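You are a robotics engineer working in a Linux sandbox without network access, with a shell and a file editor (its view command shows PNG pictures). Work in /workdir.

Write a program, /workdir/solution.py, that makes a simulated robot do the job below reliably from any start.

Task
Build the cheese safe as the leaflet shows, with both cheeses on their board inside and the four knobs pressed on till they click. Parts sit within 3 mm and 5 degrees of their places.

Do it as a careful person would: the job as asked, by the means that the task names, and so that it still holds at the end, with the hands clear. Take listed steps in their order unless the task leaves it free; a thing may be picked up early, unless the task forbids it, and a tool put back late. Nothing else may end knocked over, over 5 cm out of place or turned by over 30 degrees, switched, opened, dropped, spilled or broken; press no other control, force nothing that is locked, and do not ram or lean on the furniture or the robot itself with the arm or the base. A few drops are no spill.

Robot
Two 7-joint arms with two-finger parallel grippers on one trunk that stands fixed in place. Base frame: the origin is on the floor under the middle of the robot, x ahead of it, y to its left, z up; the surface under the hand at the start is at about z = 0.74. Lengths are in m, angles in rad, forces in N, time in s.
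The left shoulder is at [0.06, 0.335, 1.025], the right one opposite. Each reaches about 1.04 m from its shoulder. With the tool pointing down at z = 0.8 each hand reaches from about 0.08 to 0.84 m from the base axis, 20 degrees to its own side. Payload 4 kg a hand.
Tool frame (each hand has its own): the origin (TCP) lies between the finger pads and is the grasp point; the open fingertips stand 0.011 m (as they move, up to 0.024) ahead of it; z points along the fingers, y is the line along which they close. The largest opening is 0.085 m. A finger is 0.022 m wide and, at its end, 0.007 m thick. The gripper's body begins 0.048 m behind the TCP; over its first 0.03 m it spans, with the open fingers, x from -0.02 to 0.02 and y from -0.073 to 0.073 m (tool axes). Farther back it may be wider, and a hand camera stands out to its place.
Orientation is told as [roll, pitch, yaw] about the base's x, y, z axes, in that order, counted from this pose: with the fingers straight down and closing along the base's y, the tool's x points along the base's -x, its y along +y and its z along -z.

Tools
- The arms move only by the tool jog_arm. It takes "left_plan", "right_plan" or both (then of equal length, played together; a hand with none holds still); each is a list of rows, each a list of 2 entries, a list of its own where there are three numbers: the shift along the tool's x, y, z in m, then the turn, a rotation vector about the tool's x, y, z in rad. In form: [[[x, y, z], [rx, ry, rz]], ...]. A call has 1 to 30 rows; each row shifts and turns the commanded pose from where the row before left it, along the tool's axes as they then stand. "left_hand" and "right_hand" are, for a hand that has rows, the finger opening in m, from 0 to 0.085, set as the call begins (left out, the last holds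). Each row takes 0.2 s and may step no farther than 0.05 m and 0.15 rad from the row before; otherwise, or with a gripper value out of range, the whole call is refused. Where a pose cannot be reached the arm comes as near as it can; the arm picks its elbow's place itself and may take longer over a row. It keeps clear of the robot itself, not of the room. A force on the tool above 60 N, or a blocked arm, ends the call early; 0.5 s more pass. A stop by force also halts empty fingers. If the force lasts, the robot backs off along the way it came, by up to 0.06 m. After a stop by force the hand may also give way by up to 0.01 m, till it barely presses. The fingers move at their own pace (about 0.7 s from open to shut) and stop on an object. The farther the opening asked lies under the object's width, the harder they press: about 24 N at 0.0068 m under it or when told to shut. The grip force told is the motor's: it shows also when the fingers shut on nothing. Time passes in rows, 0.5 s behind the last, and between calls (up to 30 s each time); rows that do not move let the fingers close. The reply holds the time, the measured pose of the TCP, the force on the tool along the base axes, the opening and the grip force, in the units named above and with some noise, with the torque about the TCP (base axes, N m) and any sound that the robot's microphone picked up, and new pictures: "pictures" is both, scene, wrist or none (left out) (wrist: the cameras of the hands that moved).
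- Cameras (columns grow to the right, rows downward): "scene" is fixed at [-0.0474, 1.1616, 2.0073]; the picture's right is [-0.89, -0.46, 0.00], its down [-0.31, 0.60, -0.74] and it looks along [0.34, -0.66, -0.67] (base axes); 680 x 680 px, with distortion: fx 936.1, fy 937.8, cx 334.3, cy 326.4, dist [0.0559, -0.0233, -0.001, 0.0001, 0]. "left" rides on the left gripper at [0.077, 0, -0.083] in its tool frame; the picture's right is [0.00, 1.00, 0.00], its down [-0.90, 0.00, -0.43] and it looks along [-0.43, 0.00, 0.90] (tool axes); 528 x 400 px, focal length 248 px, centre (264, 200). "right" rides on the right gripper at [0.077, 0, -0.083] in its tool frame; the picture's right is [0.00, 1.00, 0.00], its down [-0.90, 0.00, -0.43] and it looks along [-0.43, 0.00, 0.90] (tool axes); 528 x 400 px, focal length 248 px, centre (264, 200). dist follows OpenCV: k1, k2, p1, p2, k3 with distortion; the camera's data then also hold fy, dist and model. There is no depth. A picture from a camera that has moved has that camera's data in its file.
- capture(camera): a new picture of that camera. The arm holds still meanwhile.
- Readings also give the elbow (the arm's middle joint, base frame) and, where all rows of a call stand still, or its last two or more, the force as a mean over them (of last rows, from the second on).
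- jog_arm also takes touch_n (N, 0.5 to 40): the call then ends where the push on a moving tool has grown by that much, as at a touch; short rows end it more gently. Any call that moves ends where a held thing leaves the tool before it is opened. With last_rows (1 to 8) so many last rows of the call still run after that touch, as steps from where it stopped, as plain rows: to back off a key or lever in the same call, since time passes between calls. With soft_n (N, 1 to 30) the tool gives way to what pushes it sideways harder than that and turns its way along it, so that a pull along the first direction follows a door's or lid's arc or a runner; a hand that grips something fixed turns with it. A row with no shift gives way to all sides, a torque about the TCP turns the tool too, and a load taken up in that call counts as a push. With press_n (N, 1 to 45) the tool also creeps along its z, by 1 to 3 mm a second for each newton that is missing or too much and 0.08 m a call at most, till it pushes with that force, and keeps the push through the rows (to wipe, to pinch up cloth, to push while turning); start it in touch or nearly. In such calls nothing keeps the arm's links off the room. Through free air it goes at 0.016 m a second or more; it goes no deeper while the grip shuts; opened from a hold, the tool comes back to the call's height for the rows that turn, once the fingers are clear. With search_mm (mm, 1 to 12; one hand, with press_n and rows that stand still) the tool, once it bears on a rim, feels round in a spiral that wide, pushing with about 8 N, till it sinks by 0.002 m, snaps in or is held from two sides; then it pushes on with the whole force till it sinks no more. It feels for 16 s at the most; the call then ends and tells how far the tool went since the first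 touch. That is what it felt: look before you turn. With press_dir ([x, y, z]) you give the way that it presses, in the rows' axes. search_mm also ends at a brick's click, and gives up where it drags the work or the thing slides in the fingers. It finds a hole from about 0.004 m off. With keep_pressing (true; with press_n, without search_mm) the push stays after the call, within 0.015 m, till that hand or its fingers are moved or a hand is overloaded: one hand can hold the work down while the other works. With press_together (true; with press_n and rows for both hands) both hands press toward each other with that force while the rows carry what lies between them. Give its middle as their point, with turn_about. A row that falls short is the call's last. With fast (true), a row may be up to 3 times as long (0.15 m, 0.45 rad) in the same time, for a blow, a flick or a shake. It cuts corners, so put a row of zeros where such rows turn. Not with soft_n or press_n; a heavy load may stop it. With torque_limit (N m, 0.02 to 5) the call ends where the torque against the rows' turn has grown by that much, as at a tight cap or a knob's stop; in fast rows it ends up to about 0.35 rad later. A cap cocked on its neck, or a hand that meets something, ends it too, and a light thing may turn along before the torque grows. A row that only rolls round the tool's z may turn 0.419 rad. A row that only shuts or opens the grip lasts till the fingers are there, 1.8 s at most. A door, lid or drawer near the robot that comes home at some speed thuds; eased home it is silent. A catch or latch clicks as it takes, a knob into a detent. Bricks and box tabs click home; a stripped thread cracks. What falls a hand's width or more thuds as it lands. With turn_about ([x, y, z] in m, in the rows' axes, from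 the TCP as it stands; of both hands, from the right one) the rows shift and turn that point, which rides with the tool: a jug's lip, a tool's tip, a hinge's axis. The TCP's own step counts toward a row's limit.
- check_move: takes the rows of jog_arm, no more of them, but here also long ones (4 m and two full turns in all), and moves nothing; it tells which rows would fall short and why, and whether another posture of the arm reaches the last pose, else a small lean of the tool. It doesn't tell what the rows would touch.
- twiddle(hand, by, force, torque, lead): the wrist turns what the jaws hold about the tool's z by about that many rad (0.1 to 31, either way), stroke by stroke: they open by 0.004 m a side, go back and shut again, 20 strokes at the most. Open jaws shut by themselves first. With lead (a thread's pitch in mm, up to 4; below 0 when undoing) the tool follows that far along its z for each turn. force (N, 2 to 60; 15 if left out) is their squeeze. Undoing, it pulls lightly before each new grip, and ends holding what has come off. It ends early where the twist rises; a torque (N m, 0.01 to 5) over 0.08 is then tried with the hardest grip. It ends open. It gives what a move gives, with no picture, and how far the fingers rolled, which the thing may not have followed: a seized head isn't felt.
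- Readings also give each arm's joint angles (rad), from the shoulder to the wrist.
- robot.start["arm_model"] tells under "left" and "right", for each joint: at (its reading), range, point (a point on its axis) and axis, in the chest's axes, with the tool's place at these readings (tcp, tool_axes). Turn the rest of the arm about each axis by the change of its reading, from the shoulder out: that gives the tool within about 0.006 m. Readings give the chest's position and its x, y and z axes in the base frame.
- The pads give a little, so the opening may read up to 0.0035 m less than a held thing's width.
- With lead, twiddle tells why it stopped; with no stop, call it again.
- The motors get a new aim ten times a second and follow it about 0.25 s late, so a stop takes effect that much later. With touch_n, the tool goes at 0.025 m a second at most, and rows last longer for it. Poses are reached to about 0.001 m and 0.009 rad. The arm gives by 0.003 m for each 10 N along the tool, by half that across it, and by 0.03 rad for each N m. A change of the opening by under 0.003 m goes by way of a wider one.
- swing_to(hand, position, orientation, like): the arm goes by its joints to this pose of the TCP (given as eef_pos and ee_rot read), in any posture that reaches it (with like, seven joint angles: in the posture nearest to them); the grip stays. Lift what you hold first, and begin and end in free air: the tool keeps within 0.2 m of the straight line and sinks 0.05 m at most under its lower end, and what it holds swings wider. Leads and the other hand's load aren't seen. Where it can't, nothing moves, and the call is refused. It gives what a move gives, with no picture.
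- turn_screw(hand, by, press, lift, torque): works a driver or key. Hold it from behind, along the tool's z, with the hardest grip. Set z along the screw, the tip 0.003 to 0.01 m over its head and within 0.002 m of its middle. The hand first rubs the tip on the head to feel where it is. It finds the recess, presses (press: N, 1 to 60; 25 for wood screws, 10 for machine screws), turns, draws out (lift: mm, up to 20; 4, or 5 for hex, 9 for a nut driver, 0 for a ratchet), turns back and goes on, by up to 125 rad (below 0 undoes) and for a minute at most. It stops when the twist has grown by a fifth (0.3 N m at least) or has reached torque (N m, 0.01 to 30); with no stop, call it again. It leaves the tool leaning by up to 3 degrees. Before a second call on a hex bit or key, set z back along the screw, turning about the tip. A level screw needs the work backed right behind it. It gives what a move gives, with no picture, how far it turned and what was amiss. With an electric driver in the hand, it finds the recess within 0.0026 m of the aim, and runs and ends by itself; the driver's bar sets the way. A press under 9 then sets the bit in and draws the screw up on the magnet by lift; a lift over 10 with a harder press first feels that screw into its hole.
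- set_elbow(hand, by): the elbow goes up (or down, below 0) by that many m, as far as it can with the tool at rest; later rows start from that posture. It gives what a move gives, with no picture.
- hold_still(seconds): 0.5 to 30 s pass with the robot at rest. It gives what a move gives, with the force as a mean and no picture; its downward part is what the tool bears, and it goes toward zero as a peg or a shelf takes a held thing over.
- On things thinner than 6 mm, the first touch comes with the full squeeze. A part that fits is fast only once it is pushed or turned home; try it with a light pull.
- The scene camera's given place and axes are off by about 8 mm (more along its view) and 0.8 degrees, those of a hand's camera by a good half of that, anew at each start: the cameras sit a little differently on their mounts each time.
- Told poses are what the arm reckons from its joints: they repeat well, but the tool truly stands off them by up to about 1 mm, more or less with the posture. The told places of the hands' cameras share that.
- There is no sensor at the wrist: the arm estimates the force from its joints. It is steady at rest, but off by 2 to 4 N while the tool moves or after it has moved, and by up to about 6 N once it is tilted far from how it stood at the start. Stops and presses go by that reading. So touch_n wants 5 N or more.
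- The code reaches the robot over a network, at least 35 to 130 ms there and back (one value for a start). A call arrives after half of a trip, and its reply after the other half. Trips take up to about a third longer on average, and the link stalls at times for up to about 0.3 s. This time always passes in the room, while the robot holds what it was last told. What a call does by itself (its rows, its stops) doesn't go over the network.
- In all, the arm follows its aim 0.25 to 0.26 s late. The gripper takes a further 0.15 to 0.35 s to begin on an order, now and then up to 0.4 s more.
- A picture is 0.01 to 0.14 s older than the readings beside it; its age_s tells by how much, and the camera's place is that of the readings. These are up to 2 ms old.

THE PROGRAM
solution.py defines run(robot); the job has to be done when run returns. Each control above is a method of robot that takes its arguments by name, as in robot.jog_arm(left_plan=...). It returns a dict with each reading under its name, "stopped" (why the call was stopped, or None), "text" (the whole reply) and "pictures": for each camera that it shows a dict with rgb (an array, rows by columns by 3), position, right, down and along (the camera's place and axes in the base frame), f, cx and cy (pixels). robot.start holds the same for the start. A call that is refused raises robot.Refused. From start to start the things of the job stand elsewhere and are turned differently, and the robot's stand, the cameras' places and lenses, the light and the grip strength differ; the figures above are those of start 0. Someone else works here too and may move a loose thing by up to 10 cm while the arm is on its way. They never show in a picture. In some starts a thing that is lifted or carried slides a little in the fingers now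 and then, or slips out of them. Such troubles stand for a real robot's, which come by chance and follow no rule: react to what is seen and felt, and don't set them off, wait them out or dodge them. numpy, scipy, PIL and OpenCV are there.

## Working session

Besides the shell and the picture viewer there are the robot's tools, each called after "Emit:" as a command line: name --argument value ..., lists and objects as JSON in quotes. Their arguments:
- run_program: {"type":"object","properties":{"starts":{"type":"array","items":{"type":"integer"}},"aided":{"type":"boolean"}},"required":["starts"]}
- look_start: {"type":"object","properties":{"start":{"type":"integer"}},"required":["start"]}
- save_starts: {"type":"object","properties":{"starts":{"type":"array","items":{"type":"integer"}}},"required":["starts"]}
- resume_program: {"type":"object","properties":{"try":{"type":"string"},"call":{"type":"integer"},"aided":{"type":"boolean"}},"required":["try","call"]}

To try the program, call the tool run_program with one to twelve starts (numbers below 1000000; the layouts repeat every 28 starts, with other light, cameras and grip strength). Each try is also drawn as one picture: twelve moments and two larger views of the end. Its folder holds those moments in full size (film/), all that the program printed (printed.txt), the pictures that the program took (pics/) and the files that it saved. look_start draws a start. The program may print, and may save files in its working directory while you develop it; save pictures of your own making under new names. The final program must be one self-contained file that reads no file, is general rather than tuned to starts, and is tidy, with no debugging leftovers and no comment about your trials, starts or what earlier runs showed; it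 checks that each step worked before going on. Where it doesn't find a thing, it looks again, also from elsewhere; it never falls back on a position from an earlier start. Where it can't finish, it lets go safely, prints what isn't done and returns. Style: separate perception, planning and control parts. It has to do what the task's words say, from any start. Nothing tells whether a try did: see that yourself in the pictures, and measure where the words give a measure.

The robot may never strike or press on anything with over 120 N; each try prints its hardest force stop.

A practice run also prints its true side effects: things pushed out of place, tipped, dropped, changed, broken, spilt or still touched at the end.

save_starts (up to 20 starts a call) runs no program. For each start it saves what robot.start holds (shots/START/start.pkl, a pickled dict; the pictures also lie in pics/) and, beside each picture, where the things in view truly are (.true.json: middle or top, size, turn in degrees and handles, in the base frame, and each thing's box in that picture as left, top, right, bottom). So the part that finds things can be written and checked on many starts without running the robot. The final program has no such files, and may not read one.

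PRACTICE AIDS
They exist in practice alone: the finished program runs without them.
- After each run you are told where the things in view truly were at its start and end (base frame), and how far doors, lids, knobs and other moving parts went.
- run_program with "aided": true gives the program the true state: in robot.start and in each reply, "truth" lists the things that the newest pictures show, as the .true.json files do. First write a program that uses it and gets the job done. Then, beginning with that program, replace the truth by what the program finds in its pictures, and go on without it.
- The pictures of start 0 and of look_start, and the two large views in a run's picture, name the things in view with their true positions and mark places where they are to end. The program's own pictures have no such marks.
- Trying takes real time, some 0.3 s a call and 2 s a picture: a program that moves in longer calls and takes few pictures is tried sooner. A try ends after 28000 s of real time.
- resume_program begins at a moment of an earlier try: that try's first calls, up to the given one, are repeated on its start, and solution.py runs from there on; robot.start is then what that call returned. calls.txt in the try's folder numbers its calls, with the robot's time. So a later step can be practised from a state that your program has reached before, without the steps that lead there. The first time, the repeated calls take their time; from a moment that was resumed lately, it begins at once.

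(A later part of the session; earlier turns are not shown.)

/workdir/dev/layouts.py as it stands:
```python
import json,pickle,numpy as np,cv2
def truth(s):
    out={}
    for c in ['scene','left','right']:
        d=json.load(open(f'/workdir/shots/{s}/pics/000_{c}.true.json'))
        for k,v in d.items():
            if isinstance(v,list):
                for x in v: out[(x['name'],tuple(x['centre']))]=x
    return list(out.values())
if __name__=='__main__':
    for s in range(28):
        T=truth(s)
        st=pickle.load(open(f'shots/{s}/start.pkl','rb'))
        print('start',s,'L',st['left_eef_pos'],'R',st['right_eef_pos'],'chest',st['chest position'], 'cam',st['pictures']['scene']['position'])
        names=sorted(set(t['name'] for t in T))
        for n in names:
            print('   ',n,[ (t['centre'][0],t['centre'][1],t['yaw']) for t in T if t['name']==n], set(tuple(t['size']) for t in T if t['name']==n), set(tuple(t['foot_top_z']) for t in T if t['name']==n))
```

View /workdir/dev/a.png

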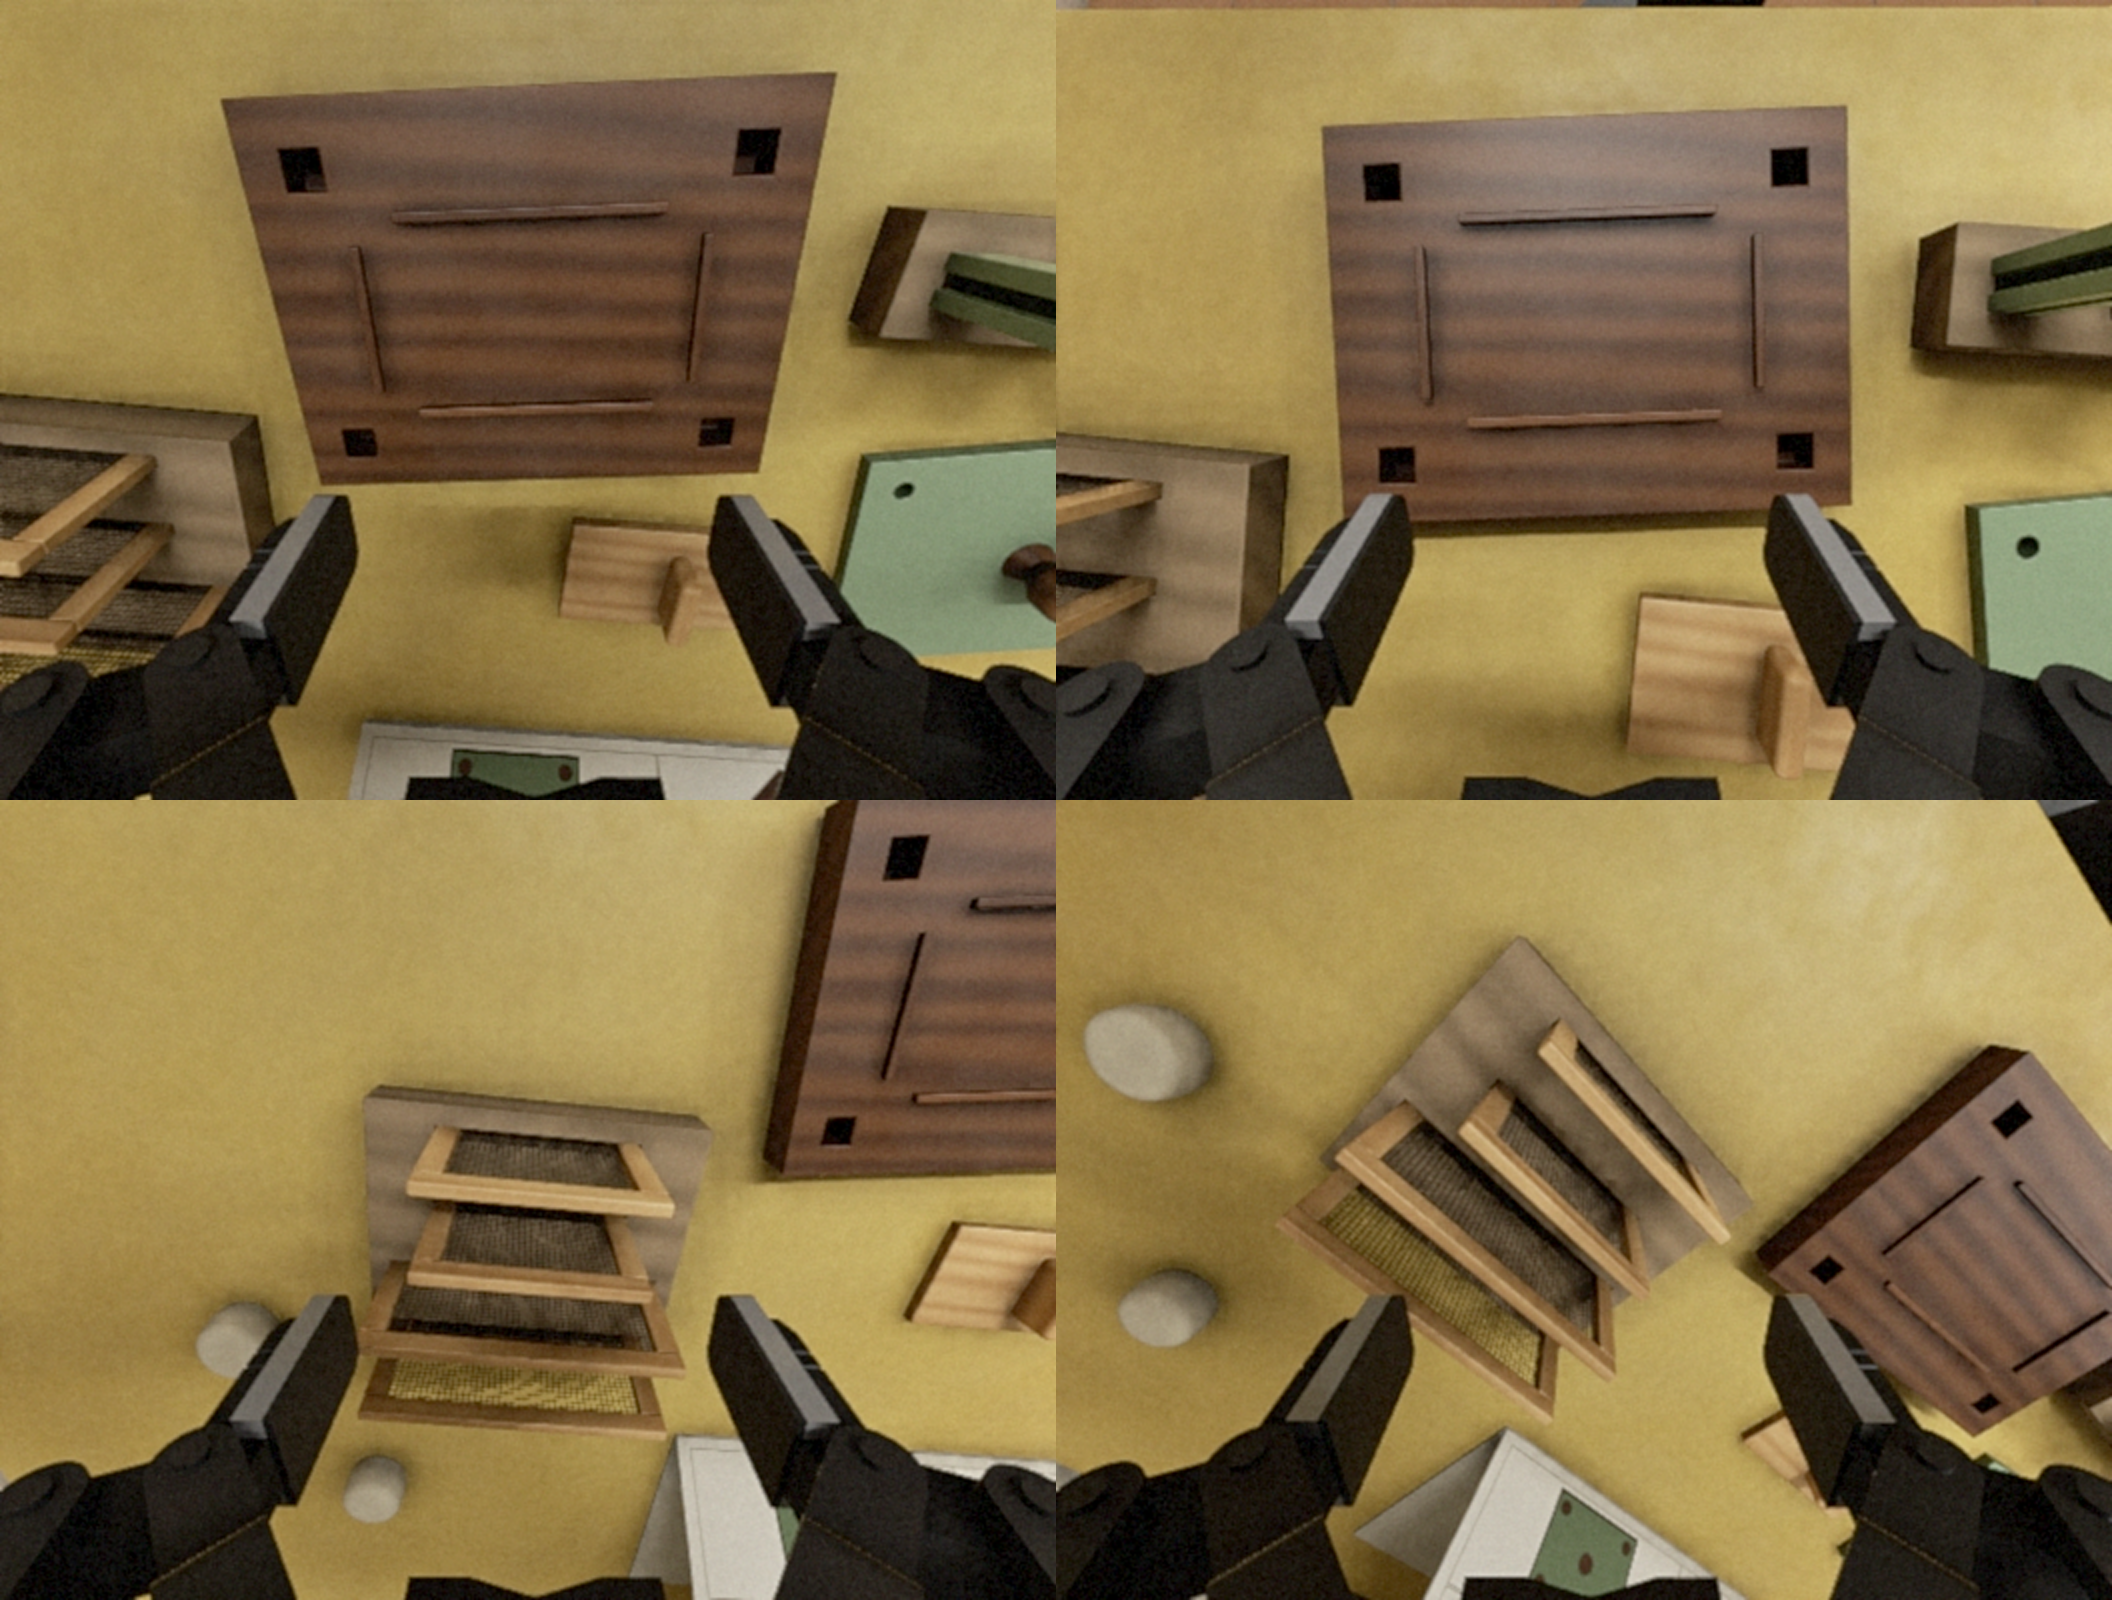

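View /workdir/dev/b.png

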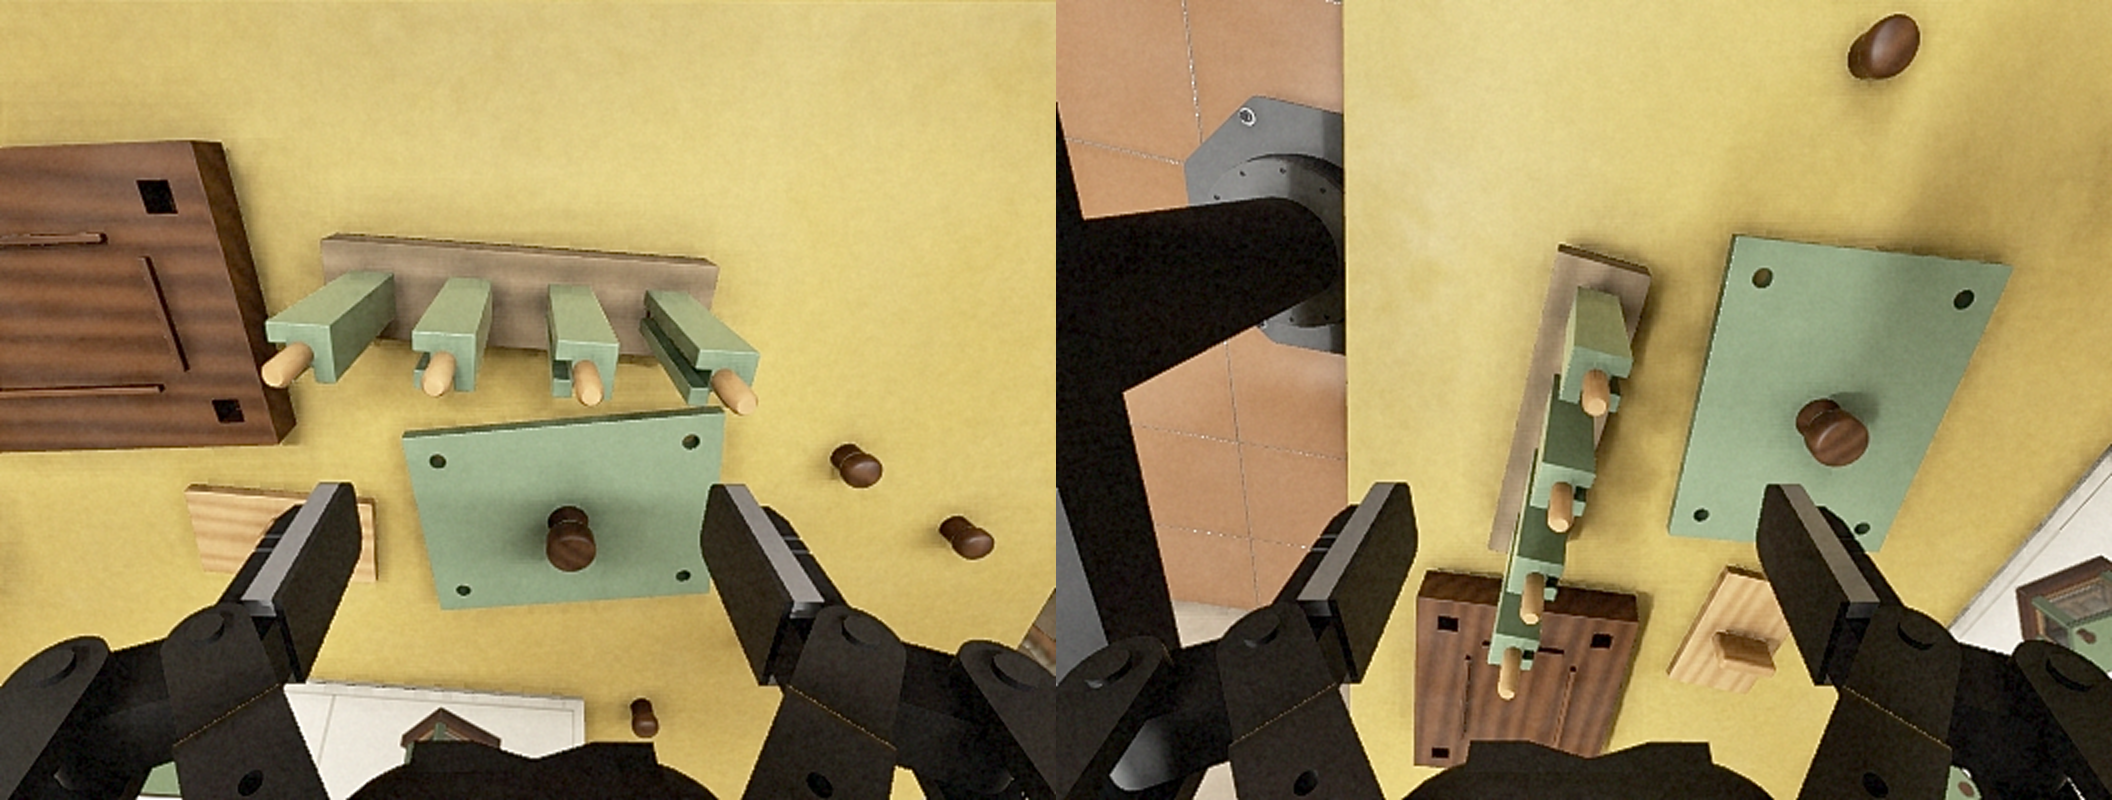

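```bash
cd /workdir; cat > dev/reach.py <<'E'
import sys; sys.path.insert(0,'/workdir/dev')
from layouts import *
SL=np.array([0.06,0.335]);SR=np.array([0.06,-0.335])
def d(p): p=np.array(p[:2]);return np.linalg.norm(p-SL),np.linalg.norm(p-SR)
for s in range(28):
    T=truth(s)
    g=lambda n:[t for t in T if t['name']==n]
    b=g('cheese safe base')[0];a=np.radians(b['yaw']);R=np.array([[np.cos(a),-np.sin(a)],[np.sin(a),np.cos(a)]])
    H=[np.array(b['centre'][:2])+R@(np.array(q)*[0.08,0.056]) for q in [(1,1),(1,-1),(-1,-1),(-1,1)]]
    f=lambda L,i:' '.join('%2.0f'%(100*d(x)[i]) for x in L)
    c=lambda n:[t['centre'] for t in g(n)]
    print('%2d'%s,'holesL',f(H,0),'R',f(H,1),'|postL',f(c('corner post'),0),'R',f(c('corner post'),1),'|pan',f(c('long gauze panel'),1),'|roof',f(c('cheese safe roof'),0),f(c('cheese safe roof'),1),'base',f([b['centre']],0),f([b['centre']],1),'|ch',f(c('small goat cheese'),1),'|bd',f(c('cheese board'),1),'|kn',f(c('wooden knob'),0))
E
python3 dev/reach.py; python3 - <<'E'
import pickle,numpy as np
for s in range(28):
    st=pickle.load(open(f'/workdir/shots/{s}/start.pkl','rb'))
    P=st['pictures']
    print(s,[ (k,P[k]['f'],P[k]['cx'],P[k]['cy'],P[k]['rgb'].shape[:2],P[k].get('dist')) for k in ['left','right']], st['left_joint angles'],st['right_joint angles'])
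E
```

```text
 0 holesL 75 69 56 64 R 51 40 46 56 |postL 46 48 50 53 R 66 62 59 55 |pan 58 62 |roof 62 74 base 65 47 |ch 80 68 |bd 66 |kn 80 70 60
 1 holesL 83 91 81 72 R 74 73 57 58 |postL 53 54 56 58 R 76 72 69 66 |pan 72 76 |roof 68 77 base 81 65 |ch 73 45 |bd 48 |kn 64 81 50
 2 holesL 81 70 74 85 R 51 48 63 66 |postL 50 52 54 57 R 64 60 56 53 |pan 62 66 |roof 71 77 base 77 57 |ch 66 40 |bd 45 |kn 46 63 83
 3 holesL 84 76 64 73 R 63 52 56 66 |postL 43 46 50 54 R 62 59 56 54 |pan 56 60 |roof 60 74 base 74 59 |ch 54 75 |bd 37 |kn 39 43 58
 4 holesL 59 67 56 47 R 62 58 43 49 |postL 44 42 41 41 R 77 72 67 63 |pan 63 67 |roof 58 82 base 57 53 |ch 58 56 |bd 42 |kn 73 37 73
 5 holesL 61 51 62 70 R 33 39 53 48 |postL 38 40 43 45 R 68 65 61 57 |pan 54 58 |roof 55 74 base 61 43 |ch 39 68 |bd 61 |kn 45 55 56
 6 holesL 62 72 80 72 R 55 64 58 47 |postL 47 48 50 52 R 72 68 64 60 |pan 62 66 |roof 61 80 base 71 56 |ch 61 79 |bd 42 |kn 77 89 63
 7 holesL 81 72 84 91 R 52 53 69 68 |postL 50 51 51 52 R 62 57 53 48 |pan 59 63 |roof 70 78 base 82 60 |ch 77 39 |bd 39 |kn 67 51 48
 8 holesL 88 80 69 79 R 67 56 62 72 |postL 49 50 51 52 R 69 65 61 57 |pan 63 67 |roof 69 76 base 79 64 |ch 50 74 |bd 44 |kn 57 77 68
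 9 holesL 62 72 80 71 R 59 68 61 51 |postL 38 40 42 45 R 69 65 61 57 |pan 61 65 |roof 61 72 base 71 59 |ch 75 58 |bd 39 |kn 64 61 43
10 holesL 65 62 78 80 R 45 54 64 56 |postL 46 47 50 52 R 69 65 61 58 |pan 65 69 |roof 61 72 base 71 54 |ch 40 62 |bd 42 |kn 75 76 76
11 holesL 55 47 59 66 R 41 48 60 55 |postL 41 42 44 45 R 70 65 61 57 |pan 60 64 |roof 55 75 base 56 51 |ch 47 40 |bd 35 |kn 50 40 71
12 holesL 75 81 68 61 R 62 58 43 49 |postL 47 47 46 47 R 68 63 58 53 |pan 61 65 |roof 63 73 base 71 53 |ch 75 60 |bd 40 |kn 75 64 45
13 holesL 61 60 76 77 R 44 55 61 52 |postL 43 43 44 45 R 67 63 58 53 |pan 61 65 |roof 61 75 base 68 52 |ch 54 47 |bd 37 |kn 50 77 44
14 holesL 59 50 61 69 R 51 55 70 67 |postL 45 45 45 46 R 79 74 70 66 |pan 64 68 |roof 59 83 base 59 60 |ch 45 45 |bd 45 |kn 72 65 75
15 holesL 66 57 70 77 R 43 48 62 58 |postL 49 49 50 51 R 74 70 66 61 |pan 72 76 |roof 67 77 base 67 52 |ch 54 50 |bd 74 |kn 81 51 51
16 holesL 74 83 75 65 R 63 63 47 48 |postL 41 45 49 53 R 65 62 60 59 |pan 65 68 |roof 63 71 base 74 55 |ch 63 71 |bd 40 |kn 58 64 77
17 holesL 85 92 81 73 R 76 74 58 60 |postL 52 54 56 59 R 66 63 60 57 |pan 64 68 |roof 66 73 base 83 67 |ch 72 80 |bd 50 |kn 70 52 81
18 holesL 83 74 65 74 R 70 59 66 76 |postL 46 48 50 53 R 77 74 71 68 |pan 65 69 |roof 72 85 base 74 67 |ch 58 78 |bd 45 |kn 53 55 65
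19 holesL 80 75 61 67 R 58 47 49 60 |postL 48 50 53 56 R 67 64 61 58 |pan 73 77 |roof 72 81 base 70 53 |ch 84 58 |bd 70 |kn 58 70 53
20 holesL 85 82 66 70 R 63 53 49 60 |postL 45 47 50 53 R 64 60 57 53 |pan 60 64 |roof 59 67 base 76 56 |ch 71 65 |bd 47 |kn 78 76 81
21 holesL 73 82 74 64 R 60 59 43 44 |postL 41 44 47 50 R 64 60 57 54 |pan 60 64 |roof 63 68 base 73 51 |ch 37 65 |bd 42 |kn 66 43 80
22 holesL 59 56 71 74 R 51 60 70 62 |postL 38 39 41 44 R 75 71 68 65 |pan 62 66 |roof 58 81 base 65 60 |ch 41 63 |bd 51 |kn 43 48 43
23 holesL 76 69 56 64 R 51 40 46 56 |postL 52 52 53 54 R 72 68 64 59 |pan 55 58 |roof 74 96 base 66 48 |ch 58 61 |bd 71 |kn 50 43 47
24 holesL 83 74 86 94 R 63 64 80 79 |postL 55 56 57 59 R 67 62 58 54 |pan 64 68 |roof 71 82 base 84 71 |ch 48 72 |bd 52 |kn 90 73 69
25 holesL 74 79 65 59 R 63 57 43 50 |postL 49 51 53 55 R 71 67 64 60 |pan 67 71 |roof 68 84 base 69 53 |ch 54 67 |bd 45 |kn 69 45 59
26 holesL 74 65 78 85 R 51 54 69 66 |postL 43 47 51 55 R 65 63 61 59 |pan 66 70 |roof 68 81 base 75 60 |ch 61 88 |bd 46 |kn 54 47 68
27 holesL 61 57 73 76 R 38 48 57 49 |postL 41 41 42 43 R 65 60 56 51 |pan 59 63 |roof 61 73 base 66 47 |ch 37 47 |bd 38 |kn 49 45 55
0 [('left', 247.6, 264.0, 200.0, (400, 528), None), ('right', 247.6, 264.0, 200.0, (400, 528), None)] [-0.014, 0.346, -0.675, 1.475, 0.216, 1.398, 2.471] [-0.318, 0.527, -0.991, 1.353, 0.436, 1.489, 2.498]
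1 [('left', 247.6, 264.0, 200.0, (400, 528), None), ('right', 247.6, 264.0, 200.0, (400, 528), None)] [0.237, 0.415, -0.464, 1.442, 0.187, 1.33, 2.429] [0.73, 0.497, 1.216, 1.539, -0.469, 1.431, -2.627]
2 [('left', 247.6, 264.0, 200.0, (400, 528), None), ('right', 247.6, 264.0, 200.0, (400, 528), None)] [0.168, 0.609, -0.508, 1.26, 0.29, 1.344, 2.478] [0.272, 0.569, 0.88, 1.452, -0.443, 1.326, -2.506]
3 [('left', 247.6, 264.0, 200.0, (400, 528), None), ('right', 247.6, 264.0, 200.0, (400, 528), None)] [0.229, 0.372, -0.452, 1.351, 0.162, 1.454, 2.47] [-0.742, 0.623, -1.463, 1.545, 0.62, 1.527, 2.414]
4 [('left', 247.6, 264.0, 200.0, (400, 528), None), ('right', 247.6, 264.0, 200.0, (400, 528), None)] [-0.506, 0.429, -1.012, 1.45, 0.365, 1.461, 2.635] [-0.11, 0.33, -0.77, 1.459, 0.23, 1.445, 2.48]
5 [('left', 247.6, 264.0, 200.0, (400, 528), None), ('right', 247.6, 264.0, 200.0, (400, 528), None)] [0.188, 0.62, -0.492, 1.251, 0.286, 1.339, 2.473] [0.682, 0.6, 1.431, 1.588, -0.599, 1.477, -2.361]
6 [('left', 247.6, 264.0, 200.0, (400, 528), None), ('right', 247.6, 264.0, 200.0, (400, 528), None)] [0.161, 0.581, -0.489, 1.251, 0.265, 1.37, 2.51] [-0.456, 0.456, -0.963, 1.515, 0.377, 1.368, 2.608]
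7 [('left', 247.6, 264.0, 200.0, (400, 528), None), ('right', 247.6, 264.0, 200.0, (400, 528), None)] [0.257, 0.354, -0.396, 1.342, 0.136, 1.471, 2.501] [2.105, -0.717, 1.342, 1.674, 0.698, 1.641, 2.365]
8 [('left', 247.6, 264.0, 200.0, (400, 528), None), ('right', 247.6, 264.0, 200.0, (400, 528), None)] [0.211, 0.314, -0.393, 1.363, 0.119, 1.487, 2.546] [-0.724, 0.674, -1.471, 1.597, 0.672, 1.487, 2.356]
9 [('left', 247.6, 264.0, 200.0, (400, 528), None), ('right', 247.6, 264.0, 200.0, (400, 528), None)] [0.059, 0.48, -0.457, 1.34, 0.209, 1.368, 2.627] [-0.794, 0.613, -1.497, 1.548, 0.609, 1.546, 2.438]
10 [('left', 247.6, 264.0, 200.0, (400, 528), None), ('right', 247.6, 264.0, 200.0, (400, 528), None)] [0.248, 0.431, -0.478, 1.412, 0.199, 1.347, 2.407] [-0.67, 0.674, -1.426, 1.58, 0.668, 1.473, 2.347]
11 [('left', 247.6, 264.0, 200.0, (400, 528), None), ('right', 247.6, 264.0, 200.0, (400, 528), None)] [0.176, 0.354, -0.487, 1.365, 0.166, 1.466, 2.485] [-0.682, 0.639, -1.424, 1.545, 0.634, 1.503, 2.386]
12 [('left', 247.6, 264.0, 200.0, (400, 528), None), ('right', 247.6, 264.0, 200.0, (400, 528), None)] [0.318, 0.391, -0.36, 1.349, 0.136, 1.424, 2.47] [0.663, 0.641, 1.318, 1.585, -0.627, 1.408, -2.429]
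13 [('left', 247.6, 264.0, 200.0, (400, 528), None), ('right', 247.6, 264.0, 200.0, (400, 528), None)] [0.154, 0.611, -0.532, 1.253, 0.302, 1.356, 2.471] [0.539, 0.464, 0.941, 1.475, -0.377, 1.393, -2.723]
14 [('left', 247.6, 264.0, 200.0, (400, 528), None), ('right', 247.6, 264.0, 200.0, (400, 528), None)] [-0.41, 0.375, -0.801, 1.52, 0.274, 1.361, 2.728] [-0.403, 0.482, -0.962, 1.473, 0.396, 1.391, 2.566]
15 [('left', 247.6, 264.0, 200.0, (400, 528), None), ('right', 247.6, 264.0, 200.0, (400, 528), None)] [-0.168, 0.543, -0.759, 1.477, 0.384, 1.274, 2.506] [-0.14, 0.316, -0.78, 1.466, 0.22, 1.45, 2.499]
16 [('left', 247.6, 264.0, 200.0, (400, 528), None), ('right', 247.6, 264.0, 200.0, (400, 528), None)] [0.194, 0.616, -0.529, 1.157, 0.298, 1.442, 2.463] [0.644, 0.318, 1.101, 1.477, -0.283, 1.52, -2.69]
17 [('left', 247.6, 264.0, 200.0, (400, 528), None), ('right', 247.6, 264.0, 200.0, (400, 528), None)] [0.199, 0.358, -0.478, 1.306, 0.162, 1.517, 2.48] [-0.59, 0.604, -1.351, 1.44, 0.588, 1.553, 2.412]
18 [('left', 247.6, 264.0, 200.0, (400, 528), None), ('right', 247.6, 264.0, 200.0, (400, 528), None)] [0.15, 0.293, -0.422, 1.442, 0.12, 1.431, 2.569] [-0.244, 0.274, -0.829, 1.494, 0.201, 1.464, 2.553]
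19 [('left', 247.6, 264.0, 200.0, (400, 528), None), ('right', 247.6, 264.0, 200.0, (400, 528), None)] [0.009, 0.335, -0.623, 1.511, 0.197, 1.358, 2.494] [-0.646, 0.688, -1.159, 1.45, 0.63, 1.408, 2.615]
20 [('left', 247.6, 264.0, 200.0, (400, 528), None), ('right', 247.6, 264.0, 200.0, (400, 528), None)] [0.417, 0.653, -0.3, 0.824, 0.182, 1.684, 2.505] [0.63, 0.398, 1.079, 1.454, -0.349, 1.496, -2.7]
21 [('left', 247.6, 264.0, 200.0, (400, 528), None), ('right', 247.6, 264.0, 200.0, (400, 528), None)] [0.675, 0.326, -0.122, 1.504, 0.04, 1.312, 2.34] [0.501, 0.344, 1.031, 1.527, -0.297, 1.435, -2.599]
22 [('left', 247.6, 264.0, 200.0, (400, 528), None), ('right', 247.6, 264.0, 200.0, (400, 528), None)] [-0.101, 0.552, -0.73, 1.4, 0.368, 1.328, 2.499] [-0.429, 0.548, -0.958, 1.41, 0.445, 1.41, 2.613]
23 [('left', 247.6, 264.0, 200.0, (400, 528), None), ('right', 247.6, 264.0, 200.0, (400, 528), None)] [0.023, 0.288, -0.574, 1.408, 0.155, 1.491, 2.552] [-0.202, 0.515, -0.845, 1.337, 0.379, 1.454, 2.522]
24 [('left', 247.6, 264.0, 200.0, (400, 528), None), ('right', 247.6, 264.0, 200.0, (400, 528), None)] [-0.119, 0.25, -0.648, 1.538, 0.152, 1.405, 2.602] [-0.644, 0.614, -1.379, 1.506, 0.604, 1.513, 2.409]
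25 [('left', 247.6, 264.0, 200.0, (400, 528), None), ('right', 247.6, 264.0, 200.0, (400, 528), None)] [-0.117, 0.48, -0.618, 1.482, 0.284, 1.271, 2.611] [-0.752, 0.621, -1.47, 1.546, 0.618, 1.531, 2.419]
26 [('left', 247.6, 264.0, 200.0, (400, 528), None), ('right', 247.6, 264.0, 200.0, (400, 528), None)] [-0.246, 0.539, -0.85, 1.48, 0.412, 1.307, 2.501] [-0.768, 0.581, -1.457, 1.511, 0.578, 1.557, 2.468]
27 [('left', 247.6, 264.0, 200.0, (400, 528), None), ('right', 247.6, 264.0, 200.0, (400, 528), None)] [-0.159, 0.548, -0.763, 1.464, 0.384, 1.281, 2.501] [-0.452, 0.525, -1.033, 1.539, 0.459, 1.34, 2.513]
```

```bash
mkdir -p /workdir/dev/exp; cd /workdir/dev; cat > exp/base.py <<'E'
import numpy as np, cv2, pickle, time
from scipy.spatial.transform import Rotation as Rot
R0=np.diag([-1.,1,-1])
def rv2m(v): return Rot.from_rotvec(v).as_matrix()
def m2rv(R): return Rot.from_matrix(R).as_rotvec()
def rot(rpy): return Rot.from_euler('xyz',rpy).as_matrix()@R0
def ori(yaw,lean=(0,0)):
    """yaw in deg; lean: horizontal rotation vector in deg"""
    return rv2m(np.radians([lean[0],lean[1],0]))@rv2m([0,0,np.radians(yaw)])@R0
def oy(yaw,pitch=0,roll=0):
    return rv2m([0,0,np.radians(yaw)])@rv2m([0,np.radians(pitch),0])@rv2m([np.radians(roll),0,0])@R0
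class Kin:
    def __init__(s,m,chest):
        s.at=np.array(m['at']);s.pt=np.array(m['point'])+chest;s.ax=np.array(m['axis']);s.ax/=np.linalg.norm(s.ax,axis=1)[:,None]
        s.tcp=np.array(m['tcp'])+chest;s.R=np.array(m['tool_axes']).T;s.lim=np.array(m['range'])
    def fk(s,q):
        R=np.eye(3);t=np.zeros(3);A=[];P=[]
        for i in range(7):
            A.append(R@s.ax[i]);P.append(R@s.pt[i]+t)
            Ri=cv2.Rodrigues(s.ax[i]*(q[i]-s.at[i]))[0]
            t=t+R@(s.pt[i]-Ri@s.pt[i]);R=R@Ri
        p=R@s.tcp+t;A=np.array(A);P=np.array(P)
        return p,R@s.R,np.vstack([np.cross(A,p-P).T,A.T])
    def ik(s,p,R,q=None):
        best=None
        for q7 in ([-2,0,2] if q is None else [None]):
            x=np.array([0,0.6,0,1.3,0,1.2,q7]) if q is None else np.array(q)
            for it in range(100):
                pp,RR,J=s.fk(x);e=np.r_[p-pp,m2rv(R@RR.T)]
                W=np.diag([1,1,0.1,1,0.5,1,1.])
                d=W@J.T@np.linalg.solve(J@W@J.T+1e-4*np.eye(6),e)
                d*=min(1,0.4/max(abs(d).max(),1e-9))
                x=np.clip(x+d,s.lim[:,0],s.lim[:,1])
                if abs(e).max()<1e-5:break
            c=np.linalg.norm(e)*100+abs(x[2])+abs(x[4])
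            if best is None or c<best[0]:best=(c,x,np.linalg.norm(e))
        return best[1],best[2]
LOG=[]
class Arm:
    def __init__(s,robot,side):
        s.r=robot;s.side=side;s.out=robot.start;s.sync()
        if 'arm_model' in robot.start: s.kin=Kin(robot.start['arm_model'][side],np.array(robot.start['chest position']))
    def meas(s): return np.array(s.out[s.side+'_eef_pos']),rot(s.out[s.side+'_ee_rot'])
    def sync(s): s.p,s.R=s.meas()
    def rep(s,tag=''):
        o=s.out;p,R=s.meas();k=s.side
        print(tag,k[0],'t%.1f'%o['time'],np.round(s.p,4),'err',np.round((p-s.p)*1e3,1),np.round(m2rv(R@s.R.T)*1e3,0),'q',np.round(o[k+'_joint angles'],2),'F',o[k+'_force'],'w',o[k+'_width'],o[k+'_finger_force'],o['stopped'] or '', [l for l in o['text'].split('\n') if ':' not in l or l.split(':')[0] in('sound','sounds')])
        LOG.append(dict(tag=tag,side=k,cmd=(s.p.copy(),s.R.copy()),out=o))
    def swing(s,p,R,tag='swing'):
        q,e=s.kin.ik(np.array(p),R)
        s.out=s.r.swing_to(hand=s.side,position=list(map(float,p)),orientation=list(map(float,Rot.from_matrix(R@R0.T).as_euler('xyz'))),like=list(map(float,q)))
        s.p=np.array(p,float);s.R=R;print('like',np.round(q,2),e);s.rep(tag)
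    def go(s,p=None,R=None,tag='',still=2,step=0.045,w=None,pic=False,**kw):
        R=s.R if R is None else R;p=s.p if p is None else np.array(p,float)
        rv=m2rv(s.R.T@R)
        n=int(max(np.ceil(np.linalg.norm(p-s.p)/step),np.ceil(np.linalg.norm(rv)/0.14),1))
        rows=[];Rc=s.R.copy();d=(p-s.p)/n
        for i in range(n):
            rows.append([list(map(float,Rc.T@d)),list(map(float,rv/n))]);Rc=Rc@rv2m(rv/n)
        rows+=[[[0,0,0],[0,0,0]]]*still
        if w is not None: kw[s.side+'_hand']=w
        if pic: kw['pictures']='wrist'
        s.out=s.r.jog_arm(**{s.side+'_plan':rows},**kw)
        s.p=p;s.R=R;s.rep(tag)
        return s.out
    def up(s,dz,**kw): return s.go(s.p+[0,0,dz],**kw)
    def cam(s,tag,name=None):
        o=s.r.capture(camera=name or s.side);LOG.append(dict(tag=tag,side=name or s.side,out=o));return o
def save(): pickle.dump(LOG,open('log.pkl','wb'))
E
cat > exp/e1.py <<'E'
def run(robot):
  try:
    L=Arm(robot,'left');R=Arm(robot,'right')
    L.swing([0.40,0.40,1.05],oy(180))
    c=np.array([0.496,-0.152,0])
    R.swing(c+[0,0,0.90],oy(180))
    for i in range(3): R.go(still=2,tag='still')
    for d in [0.0002,0.0002,0.0002,0.0002,0.0002,-0.0005,-0.0005,0.002,-0.002]: R.go(R.p+[d,d,0],still=1,tag='tiny')
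    for y in [180,135,90,45]: R.go(c+[0,0,0.90],oy(y),pic=True,tag='base')
    R.go(c+[0,0,0.90],oy(135))
    for y in [225,270,315,360]: R.go(c+[0,0,0.90],oy(y),pic=True,tag='base')
    R.go(c+[0,0,0.90],oy(270))
    R.go(c+[0,0,0.98],oy(180,25),pic=True,tag='base')
    R.go(c+[0.05,0,0.90],oy(180,-20),pic=True,tag='base')
    R.go(c+[0.0,0.02,0.88],oy(180,0,25),pic=True,tag='base')
    R.go(c+[0.0,-0.02,0.90],oy(180,0,-25),pic=True,tag='base')
    R.go(c+[0.03,0.0,0.81],oy(180,0,0),pic=True,tag='base')
    R.go(c+[-0.056,-0.05,0.80],oy(180,0,0),pic=True,tag='base')
    R.go(c+[-0.02,0.0,0.785+0.02],oy(180,-30,0),pic=True,tag='base')
    R.go(c+[0.0,0.0,0.87],oy(180,0,0))
    # touch the base with shut fingers
    R.go(c+[0.0,0.0,0.80],oy(180,0,0),w=0.0,pic=True,tag='shut')
    o=R.up(-0.03,touch_n=6,still=0,tag='touch base');print(o['text'])
    R.go(still=2,tag='after');R.go(still=2,tag='after')
    R.sync();R.up(0.01,tag='up');R.up(0.1,tag='up')
    R.go([0.45,-0.33,0.90]);R.go([0.45,-0.33,0.78])
    o=R.up(-0.04,touch_n=6,still=0,tag='touch table');R.sync();R.up(0.001);R.up(0.001);R.up(0.001)
    R.go([0.45,-0.33,0.92],w=0.085)
    # board, cheese
    R.go([0.63,-0.07,0.92]);R.go([0.62,-0.07,0.83],pic=True,tag='board')
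    R.go([0.64,-0.07,0.85],oy(270),pic=True,tag='board')
    R.go([0.66,-0.07,0.85],oy(330,-20),pic=True,tag='board')
    R.go([0.6,-0.07,0.92],oy(270))
    R.go([0.62,-0.38,0.92],oy(270),pic=True,tag='panels')
    R.go([0.62,-0.38,0.90],oy(180),pic=True,tag='panels')
    R.go([0.56,-0.38,0.90],oy(180),pic=True,tag='panels')
    R.go([0.60,-0.38,0.90],oy(90),pic=True,tag='panels')
    R.go([0.68,-0.565,0.90],oy(90))
    R.go([0.68,-0.565,0.80],oy(90),pic=True,tag='cheese')
    R.go([0.6,-0.5,0.95],oy(180))
    # left arm
    L.go([0.60,0.126,0.95],oy(180),pic=True,tag='roof')
    for y in [135,90,45,0]: L.go([0.60,0.126,0.95],oy(y),pic=True,tag='roof')
    L.go([0.60,0.126,0.95],oy(120))
    for y in [225,270]: L.go([0.60,0.126,0.95],oy(y),pic=True,tag='roof')
    L.go([0.64,0.126,0.92],oy(180,25),pic=True,tag='roof')
    L.go([0.62,0.126,0.84],oy(180,0),pic=True,tag='roof')
    L.go([0.62,0.126,0.92],oy(180,0))
    L.go([0.489,0.119,0.92],oy(180,0),pic=True,tag='posts')
    L.go([0.45,0.119,0.92],oy(180,15),pic=True,tag='posts')
    L.go([0.489,0.14,0.91],oy(90,0),pic=True,tag='posts')
    L.go([0.489,0.14,0.91],oy(0,0),pic=True,tag='posts')
    L.go([0.52,0.14,0.91],oy(0,20),pic=True,tag='posts')
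    L.go([0.52,0.0,0.98],oy(0,0),pic=True,tag='base')
    L.go([0.50,-0.12,0.92],oy(0,0),pic=True,tag='base')
    L.go([0.50,-0.12,0.92],oy(90,0),pic=True,tag='base')
    L.go([0.50,-0.12,0.92],oy(180,0),pic=True,tag='base')
    L.go([0.50,-0.12,0.92],oy(180,-25),pic=True,tag='base')
  finally: save()
E
cat exp/base.py exp/e1.py > ../solution.py
```

```text
(no output)
```

Emit:
run_program --starts '[0]' --aided true

```text
start 0: the program ran to its end; ended at 167 s after 78 calls; force stops 0; side effects: none; picture: runs/005_start0/film.png
truly, at the start (base frame, m): cheese safe base middle [0.496, -0.152, 0.757], turned -88.0 degrees; corner post middle [0.493, 0.169, 0.811], turned -94.0 degrees; corner post middle [0.489, 0.119, 0.811], turned -94.0 degrees; corner post middle [0.486, 0.069, 0.811], turned -94.0 degrees; corner post middle [0.483, 0.019, 0.811], turned -94.0 degrees; short gauze panel middle [0.561, -0.377, 0.792], turned -95.0 degrees; short gauze panel middle [0.601, -0.381, 0.792], turned -95.0 degrees; long gauze panel middle [0.641, -0.384, 0.792], turned -95.0 degrees; long gauze panel middle [0.681, -0.388, 0.792], turned -95.0 degrees; cheese board middle [0.66, -0.07, 0.758], turned 85.0 degrees; small goat cheese middle [0.845, -0.498, 0.755], turned 128.0 degrees; small goat cheese middle [0.7, -0.565, 0.755], turned 81.0 degrees; cheese safe roof middle [0.643, 0.126, 0.761], turned -85.0 degrees; wooden knob middle [0.852, 0.199, 0.753], turned -37.0 degrees; wooden knob middle [0.755, 0.292, 0.753], turned 162.0 degrees; wooden knob middle [0.653, 0.399, 0.753], turned -153.0 degrees
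truly, at the end (base frame, m): cheese safe base middle [0.496, -0.152, 0.757], turned -88.0 degrees; corner post middle [0.493, 0.169, 0.811], turned -94.0 degrees; corner post middle [0.489, 0.119, 0.811], turned -94.0 degrees; corner post middle [0.486, 0.069, 0.811], turned -94.0 degrees; corner post middle [0.483, 0.019, 0.811], turned -94.0 degrees; short gauze panel middle [0.561, -0.377, 0.792], turned -95.0 degrees; short gauze panel middle [0.601, -0.381, 0.792], turned -95.0 degrees; long gauze panel middle [0.641, -0.384, 0.792], turned -95.0 degrees; long gauze panel middle [0.681, -0.388, 0.792], turned -95.0 degrees; cheese board middle [0.66, -0.07, 0.758], turned 85.0 degrees; small goat cheese middle [0.845, -0.498, 0.755], turned 128.0 degrees; small goat cheese middle [0.7, -0.565, 0.755], turned 81.0 degrees; cheese safe roof middle [0.643, 0.126, 0.761], turned -85.0 degrees; wooden knob middle [0.852, 0.199, 0.753], turned -37.0 degrees; wooden knob middle [0.755, 0.292, 0.753], turned 162.0 degrees; wooden knob middle [0.653, 0.399, 0.753], turned -153.0 degrees
 l t128.2 [0.6   0.126 0.95 ] err [0.8 0.5 0.8] [ 0. -4.  0.] q [-0.    0.85 -0.83  1.11  0.6   1.41  2.41] F [1.7, -0.5, -1.5] w 0.0853 0.0  []
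 l t132.2 [0.6   0.126 0.95 ] err [0.9 0.1 0.8] [ 3. -2.  2.] q [ 0.19  0.74 -0.35  1.12  0.24  1.32  0.53] F [1.7, 0.4, 0.1] w 0.0853 0.1  []
roof l t135.9 [0.6   0.126 0.95 ] err [1.2 0.2 0.7] [-1. -6.  1.] q [ 0.4   0.71  0.09  1.14 -0.06  1.3  -1.1 ] F [1.9, -0.7, 0.6] w 0.0853 0.0  []
roof l t138.1 [0.6   0.126 0.95 ] err [0.8 0.5 0.7] [-2. -2.  2.] q [ 0.49  0.71  0.28  1.14 -0.19  1.31 -1.81] F [0.4, 0.2, 0.2] w 0.0853 0.1  []
roof l t141.4 [0.64  0.126 0.92 ] err [1.  0.4 0.8] [-0. -4. -0.] q [ 0.42  0.58 -0.01  1.58  0.32  0.6  -0.66] F [1.1, 0.0, -0.6] w 0.0853 0.0  []
roof l t143.2 [0.62  0.126 0.84 ] err [1.  1.  1.4] [ 0.  0. -0.] q [ 0.27  0.87 -0.16  1.2   0.14  1.09 -0.44] F [2.1, 1.1, -0.5] w 0.0853 0.0  []
 l t144.5 [0.62  0.126 0.92 ] err [0.9 0.5 1.3] [-0. -2. -0.] q [ 0.27  0.79 -0.16  1.09  0.12  1.27 -0.42] F [2.4, 0.0, -0.2] w 0.0853 0.1  []
posts l t146.1 [0.489 0.119 0.92 ] err [0.7 0.8 0.4] [ 0. -2.  2.] q [ 0.34  0.53 -0.18  1.58  0.1   1.04 -0.55] F [2.2, -0.2, 0.0] w 0.0853 0.0  []
posts l t147.4 [0.45  0.119 0.92 ] err [0.9 0.2 0.1] [-2. -3.  3.] q [ 0.52  0.33 -0.1   1.95  0.3   0.66 -0.82] F [1.8, -0.2, -0.1] w 0.0853 0.0  []
posts l t150.7 [0.489 0.14  0.91 ] err [0.3 0.3 0.3] [ 2. -5.  2.] q [ 0.04  0.59 -0.59  1.62  0.37  1.04  0.83] F [1.1, -0.1, 0.1] w 0.0853 0.2  []
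posts l t154.1 [0.489 0.14  0.91 ] err [0.8 0.3 0.9] [ 0. -4.  2.] q [-0.16  0.73 -0.98  1.61  0.65  1.16  2.16] F [0.7, 0.8, 0.3] w 0.0853 0.0  []
posts l t155.6 [0.52 0.14 0.91] err [0.3 0.2 0.9] [ 0. -7.  2.] q [-0.06  0.99 -0.95  1.12  0.52  1.62  2.38] F [2.9, -0.4, 0.2] w 0.0853 0.1  []
base l t157.4 [0.52 0.   0.98] err [0.8 0.1 0.4] [-2. -2.  5.] q [ 0.22  0.83 -0.93  1.1   0.64  1.48  2.11] F [2.3, 0.0, 0.3] w 0.0853 0.1  []
base l t159.1 [ 0.5  -0.12  0.92] err [1.  0.7 0.5] [-2. -2.  5.] q [ 0.5   1.   -0.85  0.89  0.69  1.47  2.  ] F [1.0, 0.5, -0.4] w 0.0853 0.0  []
base l t162.5 [ 0.5  -0.12  0.92] err [1.4 0.9 0.3] [0. 0. 2.] q [ 0.59  0.94 -0.56  0.89  0.45  1.41  0.55] F [1.7, 0.4, 0.1] w 0.0853 0.0  []
base l t165.8 [ 0.5  -0.12  0.92] err [1.3 0.3 0.8] [ 2. -3.  0.] q [ 0.7   0.89 -0.25  0.9   0.2   1.37 -0.9 ] F [2.2, -0.1, 0.6] w 0.0853 0.2  []
base l t167.4 [ 0.5  -0.12  0.92] err [1.6 1.2 1.1] [ -2. -76.   6.] q [ 0.67  1.27 -0.32  0.12  0.05  2.02 -0.79] F [2.1, 0.7, -0.7] w 0.0853 0.1  []
```

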